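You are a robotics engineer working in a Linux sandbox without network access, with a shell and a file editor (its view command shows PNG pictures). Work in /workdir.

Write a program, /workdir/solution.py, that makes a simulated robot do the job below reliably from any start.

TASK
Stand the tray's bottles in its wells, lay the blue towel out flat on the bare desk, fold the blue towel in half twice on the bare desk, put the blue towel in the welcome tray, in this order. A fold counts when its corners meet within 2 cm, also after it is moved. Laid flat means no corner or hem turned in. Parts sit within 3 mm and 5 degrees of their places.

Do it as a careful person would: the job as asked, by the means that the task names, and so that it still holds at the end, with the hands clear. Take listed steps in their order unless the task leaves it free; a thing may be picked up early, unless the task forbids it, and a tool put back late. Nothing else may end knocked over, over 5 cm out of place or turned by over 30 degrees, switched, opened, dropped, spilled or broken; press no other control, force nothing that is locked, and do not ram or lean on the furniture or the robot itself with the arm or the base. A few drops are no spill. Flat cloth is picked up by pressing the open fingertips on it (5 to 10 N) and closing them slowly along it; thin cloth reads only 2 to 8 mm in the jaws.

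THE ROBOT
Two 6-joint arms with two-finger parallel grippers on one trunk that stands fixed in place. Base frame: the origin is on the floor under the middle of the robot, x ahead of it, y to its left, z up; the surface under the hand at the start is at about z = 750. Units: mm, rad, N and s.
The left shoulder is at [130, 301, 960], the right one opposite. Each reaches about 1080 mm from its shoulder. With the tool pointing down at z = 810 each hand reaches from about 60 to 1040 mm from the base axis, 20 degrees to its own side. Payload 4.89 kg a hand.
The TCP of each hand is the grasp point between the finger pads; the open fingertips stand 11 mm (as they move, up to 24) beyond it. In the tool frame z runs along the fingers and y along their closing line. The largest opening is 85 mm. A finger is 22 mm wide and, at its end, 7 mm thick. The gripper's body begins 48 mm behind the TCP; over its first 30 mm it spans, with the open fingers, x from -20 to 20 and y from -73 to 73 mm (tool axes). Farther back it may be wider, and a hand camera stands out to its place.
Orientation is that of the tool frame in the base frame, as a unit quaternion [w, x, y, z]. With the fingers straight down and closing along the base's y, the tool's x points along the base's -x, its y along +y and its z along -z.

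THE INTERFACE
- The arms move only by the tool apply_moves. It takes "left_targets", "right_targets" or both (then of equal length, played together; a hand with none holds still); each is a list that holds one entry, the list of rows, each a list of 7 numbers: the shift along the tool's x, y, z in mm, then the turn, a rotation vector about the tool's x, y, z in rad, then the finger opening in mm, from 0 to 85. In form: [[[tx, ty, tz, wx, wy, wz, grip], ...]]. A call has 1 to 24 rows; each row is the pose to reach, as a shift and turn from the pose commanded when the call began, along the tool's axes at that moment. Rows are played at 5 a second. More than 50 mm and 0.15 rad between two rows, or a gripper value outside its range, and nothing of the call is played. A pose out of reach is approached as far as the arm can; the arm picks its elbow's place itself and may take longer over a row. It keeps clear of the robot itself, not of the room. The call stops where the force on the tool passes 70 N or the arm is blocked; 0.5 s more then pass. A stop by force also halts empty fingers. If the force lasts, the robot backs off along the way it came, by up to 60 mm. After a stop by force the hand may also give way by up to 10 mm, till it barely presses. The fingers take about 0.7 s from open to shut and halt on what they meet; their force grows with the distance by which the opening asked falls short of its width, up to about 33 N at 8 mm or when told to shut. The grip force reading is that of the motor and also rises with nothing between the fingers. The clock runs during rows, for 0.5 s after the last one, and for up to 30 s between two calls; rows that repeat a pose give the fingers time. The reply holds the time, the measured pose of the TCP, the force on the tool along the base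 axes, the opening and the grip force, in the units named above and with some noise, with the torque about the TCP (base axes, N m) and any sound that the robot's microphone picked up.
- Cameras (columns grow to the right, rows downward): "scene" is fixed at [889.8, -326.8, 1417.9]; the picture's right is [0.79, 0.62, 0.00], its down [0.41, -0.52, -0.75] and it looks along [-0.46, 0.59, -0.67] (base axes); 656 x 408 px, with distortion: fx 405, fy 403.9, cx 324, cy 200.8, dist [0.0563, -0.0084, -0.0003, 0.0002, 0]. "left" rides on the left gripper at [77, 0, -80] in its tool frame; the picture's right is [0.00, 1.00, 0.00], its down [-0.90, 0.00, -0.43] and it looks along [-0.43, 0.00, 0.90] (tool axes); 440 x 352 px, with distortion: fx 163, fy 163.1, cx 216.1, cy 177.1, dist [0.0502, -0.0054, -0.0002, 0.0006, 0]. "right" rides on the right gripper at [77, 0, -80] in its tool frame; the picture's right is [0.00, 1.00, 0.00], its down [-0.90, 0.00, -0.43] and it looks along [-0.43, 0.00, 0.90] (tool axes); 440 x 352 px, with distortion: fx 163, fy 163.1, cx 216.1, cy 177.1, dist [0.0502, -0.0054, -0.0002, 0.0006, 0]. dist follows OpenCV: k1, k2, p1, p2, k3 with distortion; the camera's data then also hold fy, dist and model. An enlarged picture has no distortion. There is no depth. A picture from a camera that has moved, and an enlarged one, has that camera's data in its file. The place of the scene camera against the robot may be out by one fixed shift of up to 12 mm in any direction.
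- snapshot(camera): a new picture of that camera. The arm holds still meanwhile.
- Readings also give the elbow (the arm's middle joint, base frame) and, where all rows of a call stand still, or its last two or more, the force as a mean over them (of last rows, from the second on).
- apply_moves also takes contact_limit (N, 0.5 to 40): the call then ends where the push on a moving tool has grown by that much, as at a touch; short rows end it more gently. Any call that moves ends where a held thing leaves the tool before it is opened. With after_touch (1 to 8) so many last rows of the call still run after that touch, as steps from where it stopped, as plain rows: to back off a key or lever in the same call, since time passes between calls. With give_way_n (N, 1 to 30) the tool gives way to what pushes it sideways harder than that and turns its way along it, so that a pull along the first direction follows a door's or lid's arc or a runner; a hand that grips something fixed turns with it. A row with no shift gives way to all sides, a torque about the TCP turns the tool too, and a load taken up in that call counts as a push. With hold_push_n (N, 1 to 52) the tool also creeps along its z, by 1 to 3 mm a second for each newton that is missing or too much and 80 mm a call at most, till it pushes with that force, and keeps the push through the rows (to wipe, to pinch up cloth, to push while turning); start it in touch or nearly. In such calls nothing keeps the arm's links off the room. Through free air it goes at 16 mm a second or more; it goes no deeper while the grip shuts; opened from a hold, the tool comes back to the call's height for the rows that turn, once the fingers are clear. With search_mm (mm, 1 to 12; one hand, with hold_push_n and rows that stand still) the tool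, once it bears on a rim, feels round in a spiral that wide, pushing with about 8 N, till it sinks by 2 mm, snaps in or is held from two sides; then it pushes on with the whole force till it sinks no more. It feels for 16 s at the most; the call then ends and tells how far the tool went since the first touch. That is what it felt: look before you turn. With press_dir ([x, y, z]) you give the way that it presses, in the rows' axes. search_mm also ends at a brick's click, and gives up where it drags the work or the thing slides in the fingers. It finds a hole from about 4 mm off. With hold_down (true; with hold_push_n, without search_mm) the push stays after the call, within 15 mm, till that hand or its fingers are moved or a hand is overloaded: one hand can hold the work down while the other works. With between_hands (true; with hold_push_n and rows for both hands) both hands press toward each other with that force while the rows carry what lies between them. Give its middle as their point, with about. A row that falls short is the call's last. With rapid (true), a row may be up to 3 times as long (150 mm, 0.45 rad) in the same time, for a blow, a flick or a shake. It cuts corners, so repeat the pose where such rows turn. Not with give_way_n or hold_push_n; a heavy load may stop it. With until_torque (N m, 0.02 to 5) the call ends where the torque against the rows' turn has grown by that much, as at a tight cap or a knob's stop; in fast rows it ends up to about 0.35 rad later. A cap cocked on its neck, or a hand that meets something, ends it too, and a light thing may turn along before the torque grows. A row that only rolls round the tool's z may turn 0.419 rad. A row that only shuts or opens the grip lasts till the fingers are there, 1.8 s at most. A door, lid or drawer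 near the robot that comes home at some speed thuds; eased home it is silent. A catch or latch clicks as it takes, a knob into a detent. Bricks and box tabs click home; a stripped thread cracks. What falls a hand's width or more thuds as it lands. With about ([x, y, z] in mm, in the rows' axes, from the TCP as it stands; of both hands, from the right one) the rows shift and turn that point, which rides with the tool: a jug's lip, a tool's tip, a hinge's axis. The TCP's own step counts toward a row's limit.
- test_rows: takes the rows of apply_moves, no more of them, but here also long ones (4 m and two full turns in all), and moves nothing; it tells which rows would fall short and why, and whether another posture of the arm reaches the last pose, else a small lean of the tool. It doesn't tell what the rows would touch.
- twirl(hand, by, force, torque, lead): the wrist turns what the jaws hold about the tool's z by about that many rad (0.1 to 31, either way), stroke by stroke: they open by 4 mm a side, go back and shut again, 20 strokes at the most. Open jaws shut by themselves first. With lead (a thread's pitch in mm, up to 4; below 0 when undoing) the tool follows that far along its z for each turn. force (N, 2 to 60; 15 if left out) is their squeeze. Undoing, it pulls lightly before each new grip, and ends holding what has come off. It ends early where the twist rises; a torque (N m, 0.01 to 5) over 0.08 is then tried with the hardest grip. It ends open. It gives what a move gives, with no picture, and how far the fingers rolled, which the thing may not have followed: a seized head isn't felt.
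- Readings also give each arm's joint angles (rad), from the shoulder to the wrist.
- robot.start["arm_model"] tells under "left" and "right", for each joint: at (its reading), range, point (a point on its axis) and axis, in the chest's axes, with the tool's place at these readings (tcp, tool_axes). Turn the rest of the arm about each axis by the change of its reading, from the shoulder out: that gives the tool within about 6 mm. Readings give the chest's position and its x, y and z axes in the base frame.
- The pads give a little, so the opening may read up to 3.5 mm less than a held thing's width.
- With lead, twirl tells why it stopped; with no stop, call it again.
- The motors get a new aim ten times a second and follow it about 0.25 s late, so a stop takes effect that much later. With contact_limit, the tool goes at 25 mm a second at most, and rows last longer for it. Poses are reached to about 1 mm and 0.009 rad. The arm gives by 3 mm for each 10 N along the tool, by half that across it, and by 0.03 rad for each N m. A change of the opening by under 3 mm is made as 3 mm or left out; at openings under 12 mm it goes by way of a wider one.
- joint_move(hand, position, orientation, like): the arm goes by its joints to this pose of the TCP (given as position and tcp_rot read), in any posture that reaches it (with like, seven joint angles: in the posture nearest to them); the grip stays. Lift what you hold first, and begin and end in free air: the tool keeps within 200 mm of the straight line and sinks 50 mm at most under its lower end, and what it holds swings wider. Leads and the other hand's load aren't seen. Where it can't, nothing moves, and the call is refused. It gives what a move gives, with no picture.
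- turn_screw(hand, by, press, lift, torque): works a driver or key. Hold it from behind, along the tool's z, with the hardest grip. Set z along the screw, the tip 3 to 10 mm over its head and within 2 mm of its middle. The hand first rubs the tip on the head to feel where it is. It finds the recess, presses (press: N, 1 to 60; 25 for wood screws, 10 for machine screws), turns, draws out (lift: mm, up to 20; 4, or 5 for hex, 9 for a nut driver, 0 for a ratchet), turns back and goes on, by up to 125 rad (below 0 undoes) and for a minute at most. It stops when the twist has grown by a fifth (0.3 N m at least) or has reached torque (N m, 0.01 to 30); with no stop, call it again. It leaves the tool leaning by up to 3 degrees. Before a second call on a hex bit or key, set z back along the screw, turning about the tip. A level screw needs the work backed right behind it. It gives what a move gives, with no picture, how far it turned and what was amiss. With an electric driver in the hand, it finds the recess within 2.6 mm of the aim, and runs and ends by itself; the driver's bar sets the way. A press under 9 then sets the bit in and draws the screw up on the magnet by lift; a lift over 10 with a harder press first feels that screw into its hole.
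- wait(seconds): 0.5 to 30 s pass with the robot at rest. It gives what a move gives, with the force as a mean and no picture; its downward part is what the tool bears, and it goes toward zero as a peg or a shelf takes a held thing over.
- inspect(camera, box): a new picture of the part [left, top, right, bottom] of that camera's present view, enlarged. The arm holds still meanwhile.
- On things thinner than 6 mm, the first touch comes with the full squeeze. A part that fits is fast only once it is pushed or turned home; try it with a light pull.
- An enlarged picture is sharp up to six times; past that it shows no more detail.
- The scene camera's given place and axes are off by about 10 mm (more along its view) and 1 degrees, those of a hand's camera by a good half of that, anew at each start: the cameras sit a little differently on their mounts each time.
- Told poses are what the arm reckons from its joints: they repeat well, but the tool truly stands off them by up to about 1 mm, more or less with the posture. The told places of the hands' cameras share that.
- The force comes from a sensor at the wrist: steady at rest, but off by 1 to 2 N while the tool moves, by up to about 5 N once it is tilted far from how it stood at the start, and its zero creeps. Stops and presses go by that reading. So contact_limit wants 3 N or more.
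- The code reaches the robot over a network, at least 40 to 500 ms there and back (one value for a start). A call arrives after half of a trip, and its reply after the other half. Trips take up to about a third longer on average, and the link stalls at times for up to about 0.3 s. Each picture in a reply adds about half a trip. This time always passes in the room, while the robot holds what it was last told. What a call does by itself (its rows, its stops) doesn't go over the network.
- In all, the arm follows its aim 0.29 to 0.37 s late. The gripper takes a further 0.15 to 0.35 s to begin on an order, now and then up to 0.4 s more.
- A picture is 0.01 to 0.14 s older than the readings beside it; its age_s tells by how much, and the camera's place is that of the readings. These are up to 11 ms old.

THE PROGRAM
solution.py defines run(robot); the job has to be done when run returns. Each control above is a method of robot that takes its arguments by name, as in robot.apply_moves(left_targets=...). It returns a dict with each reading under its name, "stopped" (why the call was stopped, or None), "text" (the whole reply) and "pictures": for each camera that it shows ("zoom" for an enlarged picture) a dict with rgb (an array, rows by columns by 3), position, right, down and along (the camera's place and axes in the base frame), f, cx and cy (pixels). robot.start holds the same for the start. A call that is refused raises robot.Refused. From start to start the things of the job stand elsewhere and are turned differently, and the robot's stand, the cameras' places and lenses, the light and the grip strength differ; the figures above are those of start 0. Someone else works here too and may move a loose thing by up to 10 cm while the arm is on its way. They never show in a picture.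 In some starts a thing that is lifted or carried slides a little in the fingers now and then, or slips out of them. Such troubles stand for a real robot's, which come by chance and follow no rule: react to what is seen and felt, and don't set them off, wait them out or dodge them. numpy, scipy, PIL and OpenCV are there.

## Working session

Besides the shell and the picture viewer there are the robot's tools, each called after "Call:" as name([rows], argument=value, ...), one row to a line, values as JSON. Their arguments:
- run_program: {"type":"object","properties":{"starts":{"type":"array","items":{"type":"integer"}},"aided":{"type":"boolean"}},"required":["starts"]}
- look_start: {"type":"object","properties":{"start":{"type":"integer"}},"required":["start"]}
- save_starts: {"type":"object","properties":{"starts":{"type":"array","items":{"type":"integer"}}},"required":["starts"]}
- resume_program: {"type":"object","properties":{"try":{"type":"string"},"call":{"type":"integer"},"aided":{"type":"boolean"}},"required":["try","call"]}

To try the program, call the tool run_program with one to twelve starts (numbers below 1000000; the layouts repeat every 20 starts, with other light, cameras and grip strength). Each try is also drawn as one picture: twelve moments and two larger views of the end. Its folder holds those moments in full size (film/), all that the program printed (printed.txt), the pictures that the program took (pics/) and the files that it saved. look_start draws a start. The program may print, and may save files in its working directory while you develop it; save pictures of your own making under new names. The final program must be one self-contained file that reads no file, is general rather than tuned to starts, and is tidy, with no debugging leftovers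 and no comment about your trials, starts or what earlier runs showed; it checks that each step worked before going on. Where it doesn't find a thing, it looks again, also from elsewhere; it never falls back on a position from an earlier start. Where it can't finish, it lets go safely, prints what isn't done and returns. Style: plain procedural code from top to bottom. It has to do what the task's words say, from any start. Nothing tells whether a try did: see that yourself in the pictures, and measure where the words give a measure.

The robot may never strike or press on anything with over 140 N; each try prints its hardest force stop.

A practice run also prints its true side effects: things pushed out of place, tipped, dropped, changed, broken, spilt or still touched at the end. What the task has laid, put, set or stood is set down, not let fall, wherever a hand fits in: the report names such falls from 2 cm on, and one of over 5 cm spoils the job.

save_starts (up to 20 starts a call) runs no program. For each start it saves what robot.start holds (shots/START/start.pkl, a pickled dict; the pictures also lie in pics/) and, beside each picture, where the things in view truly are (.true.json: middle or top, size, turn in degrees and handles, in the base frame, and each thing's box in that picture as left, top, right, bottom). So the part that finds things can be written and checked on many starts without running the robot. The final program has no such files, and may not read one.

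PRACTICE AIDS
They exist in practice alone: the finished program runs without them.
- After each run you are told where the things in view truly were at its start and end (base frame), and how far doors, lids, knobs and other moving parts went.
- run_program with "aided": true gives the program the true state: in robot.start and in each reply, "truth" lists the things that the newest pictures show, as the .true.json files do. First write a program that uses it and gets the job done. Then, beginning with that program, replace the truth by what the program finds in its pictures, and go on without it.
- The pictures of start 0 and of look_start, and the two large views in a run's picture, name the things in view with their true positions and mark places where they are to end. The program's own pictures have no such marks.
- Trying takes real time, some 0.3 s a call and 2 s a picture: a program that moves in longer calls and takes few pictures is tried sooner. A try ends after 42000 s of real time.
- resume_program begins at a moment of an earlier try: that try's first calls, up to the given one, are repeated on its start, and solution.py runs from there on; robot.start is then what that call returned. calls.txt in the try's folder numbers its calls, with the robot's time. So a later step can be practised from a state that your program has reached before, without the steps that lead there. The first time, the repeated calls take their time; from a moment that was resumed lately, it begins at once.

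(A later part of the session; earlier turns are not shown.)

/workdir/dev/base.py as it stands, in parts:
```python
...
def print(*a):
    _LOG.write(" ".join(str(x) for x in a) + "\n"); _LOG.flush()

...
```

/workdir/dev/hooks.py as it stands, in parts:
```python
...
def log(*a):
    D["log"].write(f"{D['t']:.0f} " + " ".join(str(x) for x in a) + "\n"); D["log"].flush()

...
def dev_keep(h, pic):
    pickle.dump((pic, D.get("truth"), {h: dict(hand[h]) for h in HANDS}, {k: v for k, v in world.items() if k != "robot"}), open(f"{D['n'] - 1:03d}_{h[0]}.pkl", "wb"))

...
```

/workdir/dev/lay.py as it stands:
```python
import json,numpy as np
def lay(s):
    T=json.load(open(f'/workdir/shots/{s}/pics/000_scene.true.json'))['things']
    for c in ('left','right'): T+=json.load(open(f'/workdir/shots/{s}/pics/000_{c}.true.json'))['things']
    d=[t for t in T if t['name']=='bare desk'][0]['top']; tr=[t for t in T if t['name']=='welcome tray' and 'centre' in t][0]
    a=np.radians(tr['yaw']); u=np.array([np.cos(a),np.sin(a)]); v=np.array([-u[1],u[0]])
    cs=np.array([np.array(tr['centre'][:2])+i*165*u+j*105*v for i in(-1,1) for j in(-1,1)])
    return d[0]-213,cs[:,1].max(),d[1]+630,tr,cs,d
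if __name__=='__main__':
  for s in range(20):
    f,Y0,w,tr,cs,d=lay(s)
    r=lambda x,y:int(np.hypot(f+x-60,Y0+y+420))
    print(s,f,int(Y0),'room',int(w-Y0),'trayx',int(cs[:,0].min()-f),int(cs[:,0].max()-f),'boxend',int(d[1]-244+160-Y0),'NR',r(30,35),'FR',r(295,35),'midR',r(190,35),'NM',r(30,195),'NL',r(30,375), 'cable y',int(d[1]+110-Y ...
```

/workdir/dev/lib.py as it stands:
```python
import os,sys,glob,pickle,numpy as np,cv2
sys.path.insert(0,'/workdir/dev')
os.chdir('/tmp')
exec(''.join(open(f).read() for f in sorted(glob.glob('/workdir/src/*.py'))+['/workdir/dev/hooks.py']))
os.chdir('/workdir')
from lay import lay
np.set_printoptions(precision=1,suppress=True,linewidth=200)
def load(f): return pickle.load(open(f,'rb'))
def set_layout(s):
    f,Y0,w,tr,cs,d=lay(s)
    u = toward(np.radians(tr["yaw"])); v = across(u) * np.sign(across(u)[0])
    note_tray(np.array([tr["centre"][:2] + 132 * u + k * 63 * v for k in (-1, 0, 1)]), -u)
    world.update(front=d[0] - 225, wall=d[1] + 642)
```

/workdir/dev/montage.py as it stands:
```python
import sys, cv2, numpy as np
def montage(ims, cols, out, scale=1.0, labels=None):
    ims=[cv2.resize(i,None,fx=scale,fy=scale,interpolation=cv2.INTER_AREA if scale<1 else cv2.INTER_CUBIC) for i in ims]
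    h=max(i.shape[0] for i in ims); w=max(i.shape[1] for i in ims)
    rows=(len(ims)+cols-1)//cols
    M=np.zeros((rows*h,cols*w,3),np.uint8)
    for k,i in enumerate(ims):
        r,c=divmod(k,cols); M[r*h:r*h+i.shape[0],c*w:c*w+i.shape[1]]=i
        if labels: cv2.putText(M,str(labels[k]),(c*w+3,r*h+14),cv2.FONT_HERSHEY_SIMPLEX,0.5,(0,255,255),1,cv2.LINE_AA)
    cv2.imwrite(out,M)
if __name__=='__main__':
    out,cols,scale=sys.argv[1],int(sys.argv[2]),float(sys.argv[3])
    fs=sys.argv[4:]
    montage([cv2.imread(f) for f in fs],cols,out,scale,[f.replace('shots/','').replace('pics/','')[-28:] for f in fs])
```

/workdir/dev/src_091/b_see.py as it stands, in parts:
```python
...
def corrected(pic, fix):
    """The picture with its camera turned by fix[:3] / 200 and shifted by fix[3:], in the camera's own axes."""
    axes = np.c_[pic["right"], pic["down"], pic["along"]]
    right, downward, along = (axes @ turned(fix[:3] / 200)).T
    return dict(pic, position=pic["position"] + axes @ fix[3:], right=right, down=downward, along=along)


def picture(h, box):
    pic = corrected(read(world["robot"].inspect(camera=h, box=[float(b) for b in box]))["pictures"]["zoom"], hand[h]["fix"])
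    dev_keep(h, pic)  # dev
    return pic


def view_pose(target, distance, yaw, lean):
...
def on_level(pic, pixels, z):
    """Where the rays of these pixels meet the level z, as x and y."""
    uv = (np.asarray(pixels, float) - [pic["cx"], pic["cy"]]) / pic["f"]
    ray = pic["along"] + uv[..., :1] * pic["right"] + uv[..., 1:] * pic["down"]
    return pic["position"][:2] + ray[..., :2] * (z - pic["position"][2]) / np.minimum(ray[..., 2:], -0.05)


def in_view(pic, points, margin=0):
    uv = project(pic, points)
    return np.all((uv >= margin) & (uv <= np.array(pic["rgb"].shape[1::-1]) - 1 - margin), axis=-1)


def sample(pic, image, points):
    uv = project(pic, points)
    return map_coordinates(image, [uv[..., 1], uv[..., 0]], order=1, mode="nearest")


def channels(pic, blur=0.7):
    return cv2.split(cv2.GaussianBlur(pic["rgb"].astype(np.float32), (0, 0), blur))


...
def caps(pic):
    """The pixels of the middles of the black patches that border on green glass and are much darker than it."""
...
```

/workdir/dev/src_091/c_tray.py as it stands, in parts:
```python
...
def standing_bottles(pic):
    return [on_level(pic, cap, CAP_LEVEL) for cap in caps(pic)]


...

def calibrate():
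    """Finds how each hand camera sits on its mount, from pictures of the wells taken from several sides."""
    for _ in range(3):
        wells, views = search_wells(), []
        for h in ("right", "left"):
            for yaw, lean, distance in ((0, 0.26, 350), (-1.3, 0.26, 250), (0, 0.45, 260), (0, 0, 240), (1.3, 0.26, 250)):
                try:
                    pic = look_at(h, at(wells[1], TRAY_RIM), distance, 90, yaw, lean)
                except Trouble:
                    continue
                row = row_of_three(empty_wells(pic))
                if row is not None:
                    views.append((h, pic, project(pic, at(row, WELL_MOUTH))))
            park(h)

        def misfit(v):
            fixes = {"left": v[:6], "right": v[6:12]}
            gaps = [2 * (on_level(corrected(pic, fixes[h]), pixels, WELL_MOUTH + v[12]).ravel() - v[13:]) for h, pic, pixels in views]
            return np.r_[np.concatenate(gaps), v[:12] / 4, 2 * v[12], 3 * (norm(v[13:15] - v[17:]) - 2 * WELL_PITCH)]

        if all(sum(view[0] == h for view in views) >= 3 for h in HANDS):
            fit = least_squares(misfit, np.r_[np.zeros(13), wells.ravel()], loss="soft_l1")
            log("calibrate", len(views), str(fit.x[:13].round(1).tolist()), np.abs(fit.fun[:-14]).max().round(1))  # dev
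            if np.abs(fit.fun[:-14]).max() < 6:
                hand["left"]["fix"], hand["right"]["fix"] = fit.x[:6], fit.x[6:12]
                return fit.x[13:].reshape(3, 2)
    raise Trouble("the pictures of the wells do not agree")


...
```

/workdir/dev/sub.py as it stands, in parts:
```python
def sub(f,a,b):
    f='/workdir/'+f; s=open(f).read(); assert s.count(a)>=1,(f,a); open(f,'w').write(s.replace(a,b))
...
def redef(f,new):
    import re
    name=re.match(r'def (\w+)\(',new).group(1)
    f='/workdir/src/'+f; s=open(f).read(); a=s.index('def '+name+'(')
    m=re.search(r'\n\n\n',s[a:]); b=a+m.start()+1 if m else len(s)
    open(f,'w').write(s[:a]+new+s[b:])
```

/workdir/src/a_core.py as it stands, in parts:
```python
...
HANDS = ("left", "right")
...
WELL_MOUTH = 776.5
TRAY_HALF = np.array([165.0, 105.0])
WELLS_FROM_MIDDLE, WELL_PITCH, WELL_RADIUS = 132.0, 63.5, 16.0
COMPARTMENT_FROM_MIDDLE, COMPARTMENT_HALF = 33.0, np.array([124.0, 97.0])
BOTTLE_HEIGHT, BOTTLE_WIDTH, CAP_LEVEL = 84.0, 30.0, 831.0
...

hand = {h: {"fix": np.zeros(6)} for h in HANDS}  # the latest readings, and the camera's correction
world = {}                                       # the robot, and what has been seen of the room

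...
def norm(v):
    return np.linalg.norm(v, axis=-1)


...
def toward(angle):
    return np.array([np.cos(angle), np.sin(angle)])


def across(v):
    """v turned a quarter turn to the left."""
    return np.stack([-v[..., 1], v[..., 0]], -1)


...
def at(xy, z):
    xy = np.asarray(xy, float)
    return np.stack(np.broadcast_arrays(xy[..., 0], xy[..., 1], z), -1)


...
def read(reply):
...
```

```bash
cd /workdir && cat dev/hooks.py | head -120; ls runs | tail -30; ls runs/091_start153* | head -80; cat dev/mp.py
```

```text
import pickle, time
D = {"n": 0, "log": open("log.txt", "w"), "t": 0}

def log(*a):
    D["log"].write(f"{D['t']:.0f} " + " ".join(str(x) for x in a) + "\n"); D["log"].flush()

def rel(P):
    P = np.array(P, float)
    P[..., 0] -= world.get("front", 0); P[..., 1] -= world.get("tray_end", 0)
    return str(P.round().astype(int).tolist()).replace(" ", "")

def dev_read(reply):
    D["n"] += 1
    D["t"] = reply.get("t", D["t"])
    if reply.get("truth"):
        D["truth"] = reply["truth"]
    if reply.get("stopped") and "changed by as much" not in reply["stopped"]:
        log("STOP", reply["stopped"][:150], hands())
    D["last"] = reply

def hands():
    return " ".join(f"{h[0]}{rel(hand[h]['p'])}o={hand[h]['opening']}" for h in HANDS)

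def dev_keep(h, pic):
    pickle.dump((pic, D.get("truth"), {h: dict(hand[h]) for h in HANDS}, {k: v for k, v in world.items() if k != "robot"}), open(f"{D['n'] - 1:03d}_{h[0]}.pkl", "wb"))

def truth(name):
    return [t for t in D.get("truth", []) if t["name"] == name]

def towel_truth():
    t = truth("blue towel")
    if not t: return ""
    c = np.array(t[0]['own_corners'])
    d = norm(c[:, None] - c)
    extra = f" SPREAD {d.max():.0f}" if d.max() < 80 else f" PAIRS {np.sort(d, 1)[:, 1].max():.0f}" if np.sort(d, 1)[:, 1].max() < 50 else ""
    return f"open {t[0]['lies_open']} top {t[0]['top_z']:.0f} {rel(c)}{extra}"

def tray_truth(wells, bottles):
    T = [t for t in truth("welcome tray") if "centre" in t]
    out = ""
    if T:
        a = np.radians(T[0]["yaw"]); c = np.array(T[0]["centre"][:2]) + 132 * toward(a)
        out += f"wellerr {(wells.mean(0) - c).round(1)}"
        W = [c + k * 63 * across(toward(a)) for k in (-1, 0, 1)]
        for t in truth("mouthwash bottle"):
            p = np.array(t["centre"][:2])
            e = min([b - p for b in bottles], key=norm).round() if bottles else None
            out += f" | z{t['centre'][2]:.0f} t{t['tilt']} w{min(norm(w - p) for w in W):.0f}"
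    return out

def held_truth():
    T = truth("mouthwash bottle")
    if not T: return ""
    b = min(T, key=lambda t: norm(np.array(t["centre"][:2]) - hand["right"]["p"][:2]))
    return f"held {(np.array(b['centre']) - hand['right']['p']).round()} tilt {b['tilt']}"

def fold_report(tag, outline, way):
    middle, along, length = fold_frame(outline, way)
    local = (outline - middle) @ np.c_[along, across(along)]
    widths = [round(np.ptp(local[np.abs(local[:, 0] - s * (length / 2 - 25)) < 10, 1])) for s in (-1, 0, 1)]
    extra = ""
    if truth("blue towel"):
        c = np.array(truth("blue towel")[0]["own_corners"]); c = c[np.argsort(c[:, 2])]
        l = (c[:, :2] - middle) @ np.c_[along, across(along)]
        if tag == "FOLD1":
            ends = [l[l[:, 0] * s > 0] for s in (-1, 1)]
            extra = "top-bottom " + " ".join(str((e[-1] - e[0]).round().astype(int).tolist()) for e in ends if len(e))
        else:
            d = l - l.mean(0)
            extra = f"along {d[:, 0].round().astype(int).tolist()} across {d[:, 1].round().astype(int).tolist()} XY {norm(l[:, None] - l).max():.0f} 3D {norm(c[:, None] - c).max():.0f}"
        extra += f" z {(c[:, 2] - 750).astype(int).tolist()}"
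    log(tag, f"call {D['n'] - 1} len {length:.0f} widths {widths} sides {as_rectangle(outline)[1].round().astype(int).tolist()} area {area(outline) / TOWEL_LONG / TOWEL_SHORT:.3f}", extra)

def dev_border(*a):
    D["border"] = a

class Enough(Exception):
    pass

def dev_round(outline):
    D["round"] = D.get("round", 0) + 1
    if "rounds" in P and (D["round"] > P["rounds"] or D["round"] > 1 and area(outline) < P.get("least", 0) * TOWEL_AREA):
        raise Enough()
091_start155
091_start156
091_start157
091_start158
091_start177
091_start178
092_start115
092_start118
092_start119
092_start127
092_start129
092_start134
092_start135
092_start138
092_start156
092_start157
092_start158
092_start178
093_start119
093_start124
093_start127
093_start129
093_start134
093_start135
093_start138
093_start141
093_start156
093_start157
093_start158
093_start178
003_r.pkl
005_r.pkl
007_r.pkl
009_r.pkl
011_r.pkl
013_r.pkl
016_l.pkl
018_l.pkl
020_l.pkl
022_l.pkl
024_l.pkl
027_r.pkl
030_l.pkl
033_r.pkl
035_r.pkl
037_r.pkl
045_r.pkl
047_r.pkl
049_r.pkl
053_r.pkl
065_r.pkl
067_r.pkl
069_r.pkl
071_r.pkl
073_r.pkl
075_r.pkl
077_r.pkl
081_r.pkl
093_r.pkl
095_r.pkl
097_r.pkl
099_r.pkl
101_r.pkl
103_r.pkl
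105_r.pkl
109_r.pkl
111_r.pkl
113_r.pkl
117_r.pkl
120_l.pkl
128_r.pkl
130_r.pkl
132_r.pkl
136_r.pkl
139_l.pkl
147_r.pkl
149_r.pkl
151_r.pkl
153_r.pkl
155_r.pkl
157_r.pkl
159_r.pkl
calls.txt
film
film.png
log.txt
pics
printed.txt
solution.py
import sys,pickle,cv2,glob
sys.path.insert(0,'/workdir/dev')
from montage import montage
out,cols,scale=sys.argv[1],int(sys.argv[2]),float(sys.argv[3])
ims=[];lab=[]
for f in sys.argv[4:]:
    if f.endswith('.pkl'):
        pic=pickle.load(open(f,'rb'))[0]; im=pic['rgb'][...,::-1].copy()
        if pic['down'][2]>0.3: im=im[::-1,::-1].copy()
    else: im=cv2.imread(f)
    ims.append(im); lab.append(f.split('start')[-1].replace('pics/','')[:-4])
montage(ims,cols,out,scale,lab)
```

```bash
cd /workdir && cut -c1-200 runs/091_start153*/log.txt | head -80
```

```text
0 === look_around 0
49 calibrate 10 [-1.2, -1.0, -0.3, -1.7, -3.3, 6.0, 0.5, 0.8, -0.5, 3.0, 3.4, -8.0, -0.5] 1.9
59 === stand_bottles 30
66 tray [129,-298] loose [[114,-208],[112,-62],[156,-135]] empty 3 wellerr [1.4 1.7] | z798 t0 w238 | z798 t0 w167 | z798 t0 w94
78 grip l[80,413,1080]o=85.2 r[117,-208,800]o=29.6
80 STOP stopped in row 8 (right hand): the held thing left the tool; the commanded pose is now the measured one l[80,413,1080]o=85.2 r[190,-240,854]o=0.0
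80 trouble stopped in row 8 (right hand): the held thing left the tool; the commanded pose is now the measured one
87 tray [129,-298] loose [[112,-63],[131,-217],[156,-135]] empty 3 wellerr [1.2 1.6] | z798 t0 w238 | z798 t0 w167 | z798 t0 w85
99 grip l[80,413,1080]o=85.2 r[132,-215,799]o=29.6
102 well seen [array([-0.5, -1. ])] l[80,413,1080]o=85.2 r[192,-242,853]o=29.6
102 held 48.0 held [-4.  0. -1.] tilt 1
110 seat l[80,413,1080]o=85.2 r[192,-298,820]o=29.6 held [-4.  0. -0.] tilt 2
118 seat l[80,413,1080]o=85.2 r[194,-299,802]o=29.6 held [-3. -1. -1.] tilt 1
126 tray [128,-298] loose [[155,-134]] empty 2 wellerr [0.8 0.7] | z798 t0 w238 | z798 t0 w167 | z798 t0 w1
131 tray [128,-297] loose [[156,-135]] empty 2 wellerr [1.  0.5] | z798 t0 w238 | z798 t0 w167 | z798 t0 w1
136 tray [128,-297] loose [[153,-133]] empty 2 wellerr [0.9 1.2] | z798 t0 w238 | z798 t0 w167 | z798 t0 w1
148 grip l[80,414,1080]o=85.2 r[156,-134,800]o=30.0
150 well seen [array([-1.1, -0.6])] l[80,414,1080]o=85.2 r[128,-241,854]o=30.0
150 held 51.0 held [-5.  0. -2.] tilt 0
159 seat l[80,414,1080]o=85.2 r[128,-298,821]o=30.0 held [-4.  0. -1.] tilt 1
166 seat l[80,414,1080]o=85.2 r[131,-298,804]o=30.0 held [-4.  0. -1.] tilt 1
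175 tray [126,-300] loose  empty 1 wellerr [ 0.8 -0.7] | z798 t0 w238 | z798 t0 w0 | z798 t0 w0
180 tray [127,-299] loose  empty 1 wellerr [ 0.9 -0.6] | z798 t0 w238 | z798 t0 w0 | z798 t0 w0
185 tray [127,-298] loose  empty 1 wellerr [1.3 0. ] | z798 t0 w238 | z798 t0 w0 | z798 t0 w0
189 tray [126,-297] loose  empty 1 wellerr [0.6 0.2] | z798 t0 w238 | z798 t0 w0 | z798 t0 w0
189 SETBACK a bottle or the tray was not found l[80,414,1080]o=85.2 r[181,-179,1113]o=85.2
193 === stand_bottles 107
195 tray [127,-299] loose [[110,-61]] empty 1 wellerr [ 1.  -0.7] | z798 t0 w238 | z798 t0 w0 | z798 t0 w0
207 grip l[80,413,1080]o=50.4 r[112,-64,799]o=30.0
211 well seen [array([-1.3, -0.5])] l[80,413,1080]o=50.4 r[64,-242,854]o=30.0
211 held 53.0 held [-6.  0. -0.] tilt 0
232 tray [127,-299] loose [[130,-159]] empty 1 wellerr [ 1.  -0.5] | z798 t0 w139 | z798 t0 w0 | z798 t0 w0
244 grip l[79,413,1080]o=85.2 r[130,-161,800]o=30.0
247 well seen [array([-1.3, -0.4])] l[79,413,1080]o=85.2 r[63,-242,853]o=30.0
247 held 52.0 held [-5.  0. -1.] tilt 1
259 STOP stopped in row 9 (right hand): the held thing left the tool; the commanded pose is now the measured one l[80,412,1079]o=85.2 r[130,-159,840]o=0.0
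266 tray [127,-299] loose  empty 1 wellerr [ 1.  -0.5] | z771 t90 w266 | z798 t0 w0 | z798 t0 w0
271 tray [127,-299] loose  empty 1 wellerr [ 1.  -0.5] | z771 t90 w266 | z798 t0 w0 | z798 t0 w0
276 tray [127,-298] loose  empty 1 wellerr [ 0.9 -0. ] | z771 t90 w266 | z798 t0 w0 | z798 t0 w0
280 tray [126,-297] loose  empty 1 wellerr [0.5 0.5] | z771 t90 w266 | z798 t0 w0 | z798 t0 w0
280 SETBACK a bottle or the tray was not found l[80,413,1079]o=85.2 r[181,-180,1112]o=85.2
```

```bash
cd /workdir && R=runs/091_start153; python3 dev/mp.py view/a.png 3 1 $R/033_r.pkl $R/065_r.pkl $R/099_r.pkl $R/117_r.pkl $R/147_r.pkl $R/155_r.pkl && echo ok
```

```text
ok
```

View /workdir/view/a.png

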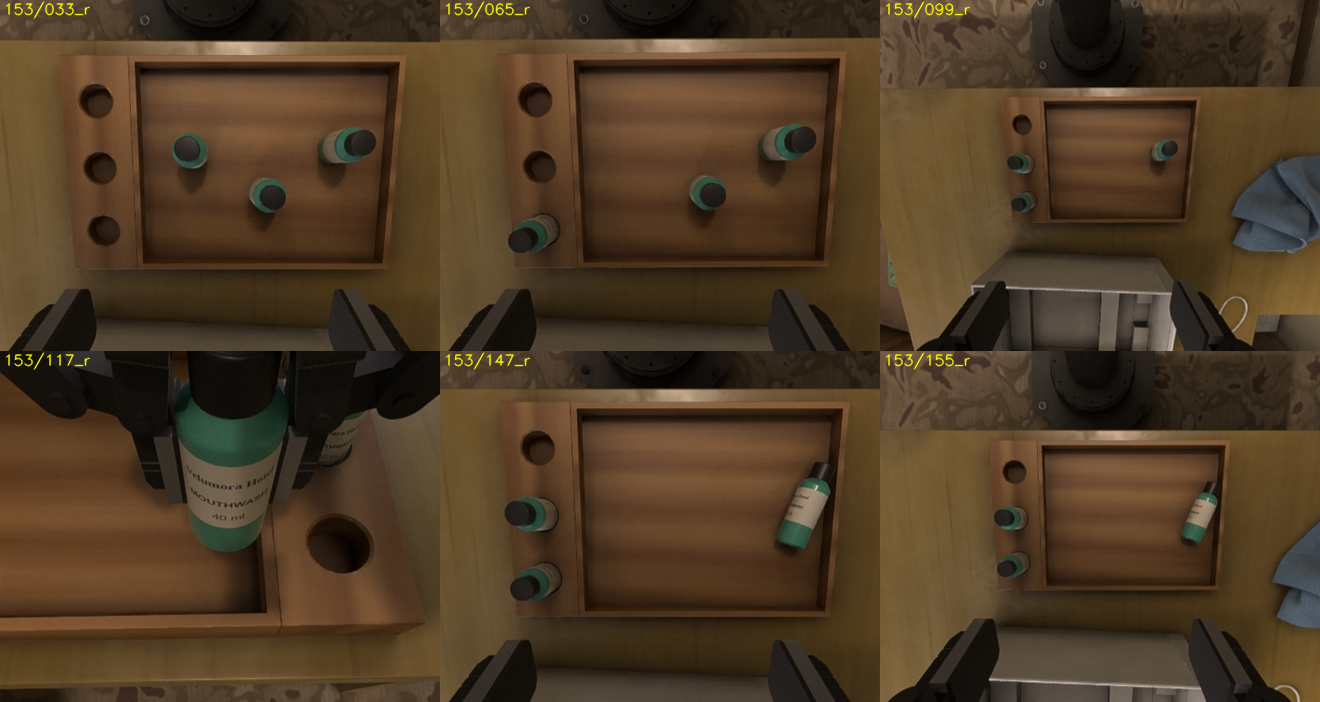

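```bash
cd /workdir && cat > /tmp/t1.py <<'E'
exec(open('/workdir/dev/lib.py').read())
import random
rows=[]
for d in sorted(glob.glob('runs/*')):
    fs=sorted(glob.glob(d+'/0[0-5]*_[rl].pkl'))
    for f in fs:
        try: pic,tr,hd,w=load(f)
        except Exception: continue
        if not tr: continue
        B=[t for t in tr if t['name']=='mouthwash bottle']
        T=[t for t in tr if t['name']=='welcome tray' and 'centre' in t]
        if not B or not T or any(t['tilt']>5 or abs(t['centre'][2]-798)>3 for t in B): continue
        r,g,b=channels(pic)
        P_=np.array([at(t['centre'][:2],839) for t in B])
        ok=in_view(pic,P_,10)
        c=np.array(T[0]['centre'][:2])
        W=at(c+np.array(list(product(range(-80,81,10),range(-110,111,10)))),756)
        W=W[in_view(pic,W,3)]
        if len(W)<200: continue
        wr,wg,wb=[sample(pic,x,W) for x in (r,g,b)]
        wood=np.median((wr-wb)/(wr+wb+1e-6))
        for p in P_[ok]:
            v=[float(sample(pic,x,p[None])[0]) for x in (r,g,b)]
            rows.append((f,*v,(v[0]-v[2])/(v[0]+v[2]),wood,np.median(wr)))
pickle.dump(rows,open('/tmp/capcol.pkl','wb'))
A=np.array([r[1:] for r in rows])
print(len(A)); np.set_printoptions(precision=2)
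print(np.percentile(A,[0,1,5,25,50,75,95,99,100],axis=0))
for r in rows:
    if '091_start153' in r[0]: print(r[0][-10:],np.round(r[1:],2))
E
python3 /tmp/t1.py 2>&1 | tail -60
```

```text
1975
[[  7.64   5.98   3.28  -0.22  -0.22  24.13]
 [ 18.29  16.56  12.81  -0.08  -0.19  61.4 ]
 [ 24.11  23.2   21.8   -0.05  -0.13  70.21]
 [ 29.73  29.26  27.97  -0.     0.31  81.27]
 [ 35.49  34.58  33.27   0.03   0.34  88.94]
 [ 43.46  42.63  41.06   0.06   0.36  99.09]
 [ 63.34  59.91  56.08   0.15   0.39 120.71]
 [106.27  91.67  79.6    0.35   0.41 129.99]
 [139.41 131.56 129.3    0.45   0.43 197.09]]
/003_r.pkl [34.64 27.96 22.85  0.21  0.39 82.04]
/003_r.pkl [30.23 26.3  22.81  0.14  0.39 82.04]
/003_r.pkl [50.3  43.61 38.94  0.13  0.39 82.04]
/005_r.pkl [33.43 29.11 26.27  0.12  0.41 84.64]
/009_r.pkl [28.97 25.42 21.67  0.14  0.41 75.6 ]
/016_l.pkl [46.08 46.04 44.05  0.02  0.33 91.79]
/020_l.pkl [57.77 56.54 53.35  0.04  0.3  94.7 ]
/027_r.pkl [26.26 22.49 19.78  0.14  0.42 81.5 ]
/027_r.pkl [25.4  21.68 19.    0.14  0.42 81.5 ]
/027_r.pkl [39.33 34.24 30.08  0.13  0.42 81.5 ]
/033_r.pkl [38.33 33.96 29.73  0.13  0.39 90.36]
/033_r.pkl [34.17 29.94 26.26  0.13  0.39 90.36]
/033_r.pkl [48.54 43.16 38.03  0.12  0.39 90.36]
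/035_r.pkl [22.96 20.08 17.45  0.14  0.42 77.79]
/035_r.pkl [39.83 34.91 30.63  0.13  0.42 77.79]
/037_r.pkl [24.18 18.97 14.19  0.26  0.43 74.14]
/037_r.pkl [30.3  27.31 26.89  0.06  0.43 74.14]
/045_r.pkl [31.86 28.02 24.    0.14  0.4  82.31]
/045_r.pkl [28.62 25.42 22.08  0.13  0.4  82.31]
/045_r.pkl [35.63 30.94 27.79  0.12  0.4  82.31]
/047_r.pkl [24.96 21.81 19.11  0.13  0.41 80.42]
/047_r.pkl [37.62 33.18 29.12  0.13  0.41 80.42]
/049_r.pkl [20.75 15.68 11.65  0.28  0.43 70.09]
/049_r.pkl [25.93 22.73 21.98  0.08  0.43 70.09]
```

```bash
cd /workdir && cat > /tmp/t1.py <<'E'
exec(open('/workdir/dev/lib.py').read())
import re
from collections import defaultdict
S=defaultdict(list)
seen=set()
for d in sorted(glob.glob('runs/*'))[::-1]:
    m=re.search(r'start(\d+)',d)
    if not m: continue
    s=int(m.group(1))
    if s in seen: continue
    fs=sorted(glob.glob(d+'/0[0-2]?_[rl].pkl'))
    for f in fs:
        try: pic,tr,hd,w=load(f)
        except Exception: continue
        if not tr: continue
        B=[t for t in tr if t['name']=='mouthwash bottle']
        T=[t for t in tr if t['name']=='welcome tray' and 'centre' in t]
        if not B or not T or any(t['tilt']>5 or abs(t['centre'][2]-798)>3 for t in B): continue
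        L=np.log(np.dstack(channels(pic,1.0))+1)
        P_=np.array([at(t['centre'][:2],839) for t in B])
        ok=in_view(pic,P_,10)
        a=np.radians(T[0]['yaw']); c=np.array(T[0]['centre'][:2])+132*toward(a)
        W=at(c+np.array(list(product(range(-20,21,4),[-36,-32,-28,28,32,36])))@np.array([toward(a),across(toward(a))]),777)
        if not in_view(pic,W,3).all(): continue
        wood=np.median([sample(pic,L[...,k],W) for k in range(3)],1)
        for p in P_[ok]:
            v=np.array([float(sample(pic,L[...,k],p[None])[0]) for k in range(3)])
            S[s,f[-5]].append([v[0]-v[1],v[2]-v[1],wood[0]-wood[1],wood[2]-wood[1],wood[1]])
            seen.add(s)
A={k:np.median(v,0) for k,v in S.items() if len(v)>=2}
pickle.dump(A,open('/tmp/wb.pkl','wb'))
np.set_printoptions(precision=3)
M=np.array(list(A.values())); print(len(M)); print(M.mean(0),M.std(0)); print((M[:,:2]-M[:,2:4]).mean(0),(M[:,:2]-M[:,2:4]).std(0))
print(np.percentile(M[:,:2]-M[:,2:4],[0,5,50,95,100],axis=0))
print(np.percentile(M,[0,5,50,95,100],axis=0))
E
python3 /tmp/t1.py 2>&1 | tail -60
```

```text
85
[ 0.037 -0.059  0.282 -0.377  4.404] [0.072 0.101 0.037 0.052 0.156]
[-0.245  0.318] [0.059 0.092]
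[[-0.37  -0.059]
 [-0.296  0.091]
 [-0.252  0.344]
 [-0.169  0.409]
 [ 0.017  0.456]]
[[-0.092 -0.547  0.191 -0.51   4.127]
 [-0.047 -0.277  0.22  -0.462  4.179]
 [ 0.028 -0.041  0.283 -0.376  4.395]
 [ 0.136  0.038  0.347 -0.28   4.634]
 [ 0.335  0.089  0.4   -0.258  5.172]]
```

```bash
cd /workdir && cp -r src dev/src_094 && cat dev/sub.py && python3 - <<'E'
import sys; sys.path.insert(0,'dev')
from sub import *
sub('src/a_core.py','''hand = {h: {"fix": np.zeros(6)} for h in HANDS}  # the latest readings, and the camera's correction
world = {}                                       # the robot, and what has been seen of the room''','''hand = {h: {"fix": np.zeros(6), "gains": np.ones(3)} for h in HANDS}  # the latest readings, and the camera's corrections
world = {}                                                            # the robot, and what has been seen of the room''')
sub('src/a_core.py','''TRAY_HALF = np.array([165.0, 105.0])
''','''TRAY_HALF = np.array([165.0, 105.0])
TRAY_COLOUR = np.array([1.32, 1.0, 0.69])
''')
sub('src/b_see.py','''    pic = corrected(read(world["robot"].inspect(camera=h, box=[float(b) for b in box]))["pictures"]["zoom"], hand[h]["fix"])
    dev_keep(h, pic)  # dev
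    return pic
''','''    pic = read(world["robot"].inspect(camera=h, box=[float(b) for b in box]))["pictures"]["zoom"]
    dev_keep(h, corrected(dict(pic, gains=hand[h]["gains"]), hand[h]["fix"]))  # dev
    return corrected(dict(pic, gains=hand[h]["gains"]), hand[h]["fix"])
''')
sub('src/b_see.py','''cv2.GaussianBlur(pic["rgb"].astype(np.float32), (0, 0), blur)''','''cv2.GaussianBlur((pic["rgb"] * pic["gains"]).astype(np.float32), (0, 0), blur)''')
sub('src/c_tray.py','''def calibrate():
    """Finds how each hand camera sits on its mount, from pictures of the wells taken from several sides."""''','''def colour_gains(pics, wells):
    """The gains that take the colour cast out of these pictures, judged by the wood between the wells."""
    wood = at([(wells[1] + well) / 2 + offset for well in wells[::2] for offset in product((-8, 0, 8), repeat=2)], WELL_MOUTH)
    colour = np.median([[sample(pic, channel, wood) for channel in channels(pic)] for pic in pics], axis=(0, 2))
    return pics[0]["gains"] * TRAY_COLOUR * colour[1] / colour


def calibrate():
    """Finds how each hand camera sits on its mount, and its colour cast, from pictures of the wells taken from several sides."""''')
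sub('src/c_tray.py','''                hand["left"]["fix"], hand["right"]["fix"] = fit.x[:6], fit.x[6:12]
                return fit.x[13:].reshape(3, 2)''','''                wells = fit.x[13:].reshape(3, 2)
                for h, fix in zip(HANDS, (fit.x[:6], fit.x[6:12])):
                    hand[h].update(fix=fix, gains=colour_gains([pic for owner, pic, _ in views if owner == h], wells))
                return wells''')
E
grep -n "fix" src/*.py dev/hooks.py dev/folds.py; cat dev/folds.py
```

```text
def sub(f,a,b):
    f='/workdir/'+f; s=open(f).read(); assert s.count(a)>=1,(f,a); open(f,'w').write(s.replace(a,b))
def swap(f,start,end,new):
    f='/workdir/'+f; s=open(f).read(); a=s.index(start); b=s.index(end,a+1) if end else len(s); open(f,'w').write(s[:a]+new+s[b:])
def redef(f,new):
    import re
    name=re.match(r'def (\w+)\(',new).group(1)
    f='/workdir/src/'+f; s=open(f).read(); a=s.index('def '+name+'(')
    m=re.search(r'\n\n\n',s[a:]); b=a+m.start()+1 if m else len(s)
    open(f,'w').write(s[:a]+new+s[b:])
src/a_core.py:44:hand = {h: {"fix": np.zeros(6), "gains": np.ones(3)} for h in HANDS}  # the latest readings, and the camera's corrections
src/b_see.py:5:def corrected(pic, fix):
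src/b_see.py:6:    """The picture with its camera turned by fix[:3] / 200 and shifted by fix[3:], in the camera's own axes."""
src/b_see.py:8:    right, downward, along = (axes @ turned(fix[:3] / 200)).T
src/b_see.py:9:    return dict(pic, position=pic["position"] + axes @ fix[3:], right=right, down=downward, along=along)
src/b_see.py:14:    dev_keep(h, corrected(dict(pic, gains=hand[h]["gains"]), hand[h]["fix"]))  # dev
src/b_see.py:15:    return corrected(dict(pic, gains=hand[h]["gains"]), hand[h]["fix"])
src/c_tray.py:51:            fixes = {"left": v[:6], "right": v[6:12]}
src/c_tray.py:52:            gaps = [2 * (on_level(corrected(pic, fixes[h]), pixels, WELL_MOUTH + v[12]).ravel() - v[13:]) for h, pic, pixels in views]
src/c_tray.py:60:                for h, fix in zip(HANDS, (fit.x[:6], fit.x[6:12])):
src/c_tray.py:61:                    hand[h].update(fix=fix, gains=colour_gains([pic for owner, pic, _ in views if owner == h], wells))
dev/folds.py:35:        hand[h]["fix"] = hd[h]["fix"]

def cview(tag, corner, way, z, yaw):
    look_at("left", at(corner - 15 * way - [15, 0], z), 190, 55, yaw, -0.28)
    log("CV", tag, D["n"] - 1, *np.round(corner, 1), *np.round(way, 4), z)

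def dev_strip(outline):
    fold_report("FOLD1", outline, toward(np.pi / 2))
    if P.get("f1"):
        first, last = far_corners(outline)
        way = unit(last - first)
        cview("f1r", first, -way, DESK + 8, 2.2)
        cview("f1l", last, way, DESK + 8, -2.0)

def dev_stack(base, top, way, floor):
    A = np.c_[way, across(way)]
    out = ""
    if truth("blue towel"):
        c = np.array(truth("blue towel")[0]["own_corners"]); c = c[np.argsort(c[:, 2])]
        out = f"true {((c[:, :2] - base) @ A).round().astype(int).tolist()} z {(c[:, 2] - floor).round().astype(int).tolist()} XY {norm(c[:, None, :2] - c[:, :2]).max():.0f} 3D {norm(c[:, None] - c).max():.0f}"
    log("STACK", ((top - base) @ A).round().astype(int).tolist(), out)

def dev_begin(robot):
    globals()["PATIENCE"] = P.get("patience", PATIENCE)
    D["impatience"] = P.get("impatience", 0)
    if not P.get("pkl"):
        return 0
    p = np.array(robot.start["left_position"]); q = np.array(robot.start["right_position"])
    def d(f):
        hd = pickle.load(open(f, "rb"))[2]
        return norm(hd["left"]["p"] - p) + norm(hd["right"]["p"] - q)
    pic, tr, hd, w = pickle.load(open(min(["/workdir/runs/" + f for f in P["pkl"].split()], key=d), "rb"))
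    world.update(w)
    for h in HANDS:
        hand[h]["grip"] = 85 if hand[h]["opening"] > 20 else 0
        hand[h]["fix"] = hd[h]["fix"]
    return P["step"]
```

```bash
cd /workdir && python3 - <<'E'
import sys; sys.path.insert(0,'dev')
from sub import *
redef('b_see.py','''def picture(h, box):
    pic = read(world["robot"].inspect(camera=h, box=[float(b) for b in box]))["pictures"]["zoom"]
    pic = corrected(dict(pic, gains=hand[h]["gains"]), hand[h]["fix"])
    dev_keep(h, pic)  # dev
    return pic
''')
sub('dev/folds.py','''        hand[h]["fix"] = hd[h]["fix"]
''','''        hand[h]["fix"] = hd[h]["fix"]
        hand[h]["gains"] = hd[h].get("gains", np.ones(3))
''')
sub('dev/lib.py','''def load(f): return pickle.load(open(f,'rb'))''','''import re
WB=pickle.load(open('/workdir/dev/wb.pkl','rb')) if os.path.exists('/workdir/dev/wb.pkl') else {}
def load(f,wb=True):
    o=pickle.load(open(f,'rb'))
    m=re.search(r'start(\\d+)',f)
    if 'gains' not in o[0]: o[0]['gains']=WB.get((int(m.group(1)),f[-5]),np.ones(3)) if m else np.ones(3)
    if not wb: o[0]['gains']=np.ones(3)
    return o''')
E
cat > /tmp/t1.py <<'E'
exec(open('/workdir/dev/lib.py').read())
out={}
for d in sorted(glob.glob('runs/*'))[::-1]:
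    m=re.search(r'start(\d+)',d)
    if not m: continue
    s=int(m.group(1))
    for c in 'rl':
        if (s,c) in out: continue
        fs=sorted(glob.glob(d+f'/0[0-2]?_{c}.pkl'))[(c=='r'):][:5]
        if len(fs)<5: continue
        try: L=[load(f,False) for f in fs]
        except Exception: continue
        T=[t for t in (L[0][1] or []) if t['name']=='welcome tray' and 'centre' in t]
        if not T: continue
        a=np.radians(T[0]['yaw']); cc=np.array(T[0]['centre'][:2])+132*toward(a)
        W=np.array([cc+k*63.5*across(toward(a)) for k in (-1,0,1)])
        if not all(in_view(l[0],at(W,777)).all() for l in L): continue
        out[s,c]=colour_gains([l[0] for l in L],W)
pickle.dump(out,open('dev/wb.pkl','wb'))
np.set_printoptions(precision=3)
print(len(out)); print(np.percentile(list(out.values()),[0,5,50,95,100],axis=0)); print(out[153,'r'])
E
python3 /tmp/t1.py
cat > dev/capev.py <<'E'
exec(open('/workdir/dev/lib.py').read())
from multiprocessing import Pool
def one(f):
    try: pic,tr,hd,w=load(f)
    except Exception: return None
    if not tr: return None
    B=[t for t in tr if t['name']=='mouthwash bottle']
    if not B or any(5<t['tilt']<80 or t['tilt']<=5 and abs(t['centre'][2]-798)>3 for t in B): return None
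    if pic['position'][2]<940: return None
    S=[t for t in B if t['tilt']<=5]; Ly=[t for t in B if t['tilt']>5]
    res=[]
    for g in (np.ones(3),pic['gains']):
        C=caps(dict(pic,gains=g))
        P_=[on_level(pic,c,831) for c in C]
        miss=sum(1 for t in S if in_view(pic,at(t['centre'][:2],831),25) and not any(norm(p-t['centre'][:2])<10 for p in P_))
        lmiss=sum(1 for t in Ly if in_view(pic,at(t['centre'][:2],778),45) and not any(norm(on_level(pic,c,778)-t['centre'][:2])<50 for c in C))
        false=sum(1 for c,p in zip(C,P_) if not any(norm(p-t['centre'][:2])<14 for t in S) and not any(norm(on_level(pic,c,778)-t['centre'][:2])<50 for t in Ly))
        res+= [miss,lmiss,false]
    return f,len(S),len(Ly),*res
if __name__=='__main__':
    fs=sorted(glob.glob('runs/*/*_r.pkl'))
    with Pool(8) as p: R=[r for r in p.map(one,fs,chunksize=20) if r]
    pickle.dump(R,open('/tmp/capev.pkl','wb'))
    print(len(R),np.array([r[1:] for r in R]).sum(0))
E
nproc; time python3 dev/capev.py
```

```text
88
[[0.897 1.    0.917]
 [0.938 1.    0.935]
 [0.988 1.    1.015]
 [1.052 1.    1.095]
 [1.154 1.    1.126]]
[0.897 1.    1.097]
2
1551 [4626   27  126    7   55  108    0   63]
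real	0m15.555s
user	0m28.787s
sys	0m0.804s
```

```bash
cd /workdir && cat > /tmp/t1.py <<'E'
exec(open('/workdir/dev/lib.py').read())
R=pickle.load(open('/tmp/capev.pkl','rb'))
from collections import Counter
for name,k in (('miss',6),('false',8)):
    c=Counter(); ex={}
    for r in R:
        if r[k]:
            pic=load(r[0])[0]
            key=(round(pic['position'][2]/30)*30, round(pic['f']))
            c[key]+=r[k]; ex.setdefault(key,[]).append(r[0][5:])
    print(name)
    for key in sorted(c): print(key,c[key],ex[key][-4:])
E
python3 /tmp/t1.py
```

```text
miss
(960, 514) 20 ['091_start147/038_r.pkl', '091_start153/037_r.pkl', '091_start153/049_r.pkl', '091_start155/037_r.pkl']
(1020, 402) 21 ['093_start129/009_r.pkl', '093_start138/011_r.pkl', '093_start158/009_r.pkl', '093_start158/011_r.pkl']
(1110, 402) 3 ['076_start135/005_r.pkl', '092_start135/005_r.pkl', '093_start135/005_r.pkl']
(1140, 402) 9 ['091_start150/005_r.pkl', '091_start177/005_r.pkl', '092_start129/005_r.pkl', '093_start129/005_r.pkl']
(1170, 262) 1 ['071_start121/027_r.pkl']
(1200, 239) 54 ['093_start129/003_r.pkl', '093_start135/003_r.pkl', '093_start141/003_r.pkl', '093_start157/003_r.pkl']
false
(960, 514) 21 ['076_start120/038_r.pkl', '076_start136/038_r.pkl', '091_start153/037_r.pkl', '091_start153/049_r.pkl']
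(990, 402) 1 ['076_start135/011_r.pkl']
(1020, 402) 14 ['093_start129/009_r.pkl', '093_start135/009_r.pkl', '093_start135/011_r.pkl', '093_start138/011_r.pkl']
(1110, 402) 6 ['076_start135/005_r.pkl', '092_start135/005_r.pkl', '093_start135/005_r.pkl']
(1140, 402) 3 ['091_start147/005_r.pkl', '091_start177/005_r.pkl']
(1200, 239) 18 ['092_start129/003_r.pkl', '092_start135/003_r.pkl', '093_start129/003_r.pkl', '093_start135/003_r.pkl']
```

```bash
cd /workdir && cat > /tmp/t1.py <<'E'
exec(open('/workdir/dev/lib.py').read())
R=pickle.load(open('/tmp/capev.pkl','rb'))
E=[]
for r in R:
    pic,tr,hd,w=load(r[0])
    if round(pic['f'])!=514 or pic['position'][2]>975: continue
    p=hd['right']['p'][:2]
    B=[t for t in tr if t['name']=='mouthwash bottle']
    true=min(norm(p-t['centre'][:2]) for t in B)
    e=min([norm(s-p) for s in standing_bottles(pic)]+[99])
    E.append(e)
    if e>8: print(r[0],round(true,1),round(e,1))
print(len(E),np.percentile(E,[50,90,95]))
# held depth
import subprocess
E
python3 /tmp/t1.py; grep -h " held [0-9N]" runs/0[789]*/log.txt | awk '{print $3}' | sort -n | uniq -c | tr '\n' ';'; grep -h " held [0-9N]" runs/*/log.txt | awk '$3>50 || $3<36' | head -30
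```

```text
runs/010_start17/166_r.pkl 31.2 24.0
runs/010_start17/170_r.pkl 31.3 23.8
runs/010_start17/174_r.pkl 31.5 24.0
runs/013_start17/057_r.pkl 58.5 99
259 [4.5 5.7 6. ]
      1 34.0;      8 39.0;     20 40.0;     17 41.0;     19 42.0;     15 43.0;      4 44.0;      2 45.0;      3 46.0;      2 47.0;      1 48.0;      1 51.0;      1 52.0;      1 53.0;      1 58.0;      1 63.0;      1 66.0;      1 69.0;      1 74.0;      1 75.0;95 held 74.0 held [ -0.   1. -34.] tilt 2
110 held 69.0 held [ -1.  -0. -30.] tilt 0
199 held 28.0 held [  9. -10. -55.] tilt 18
116 held 77.0 held [  1.   0. -41.] tilt 2
81 held 72.0 held [  1.   0. -34.] tilt 1
106 held 35.0 held [  3.   5. -54.] tilt 9
227 held 63.0 held [ -1.  -0. -21.] tilt 0
143 held 34.0 held [  5.   4. -55.] tilt 7
84 held 74.0 held [ -1.  -0. -34.] tilt 1
184 held 75.0 held [ -3.   0. -33.] tilt 1
134 held 34.0 held [  7.  13. -55.] tilt 21
188 held 66.0 held [  0.   1. -26.] tilt 1
78 held 69.0 held [ -0.   0. -28.] tilt 1
150 held 51.0 held [-5.  0. -2.] tilt 0
211 held 53.0 held [-6.  0. -0.] tilt 0
247 held 52.0 held [-5.  0. -1.] tilt 1
140 held 58.0 held [ -2.  -0. -16.] tilt 0
174 held 63.0 held [ -1.   0. -21.] tilt 0
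```

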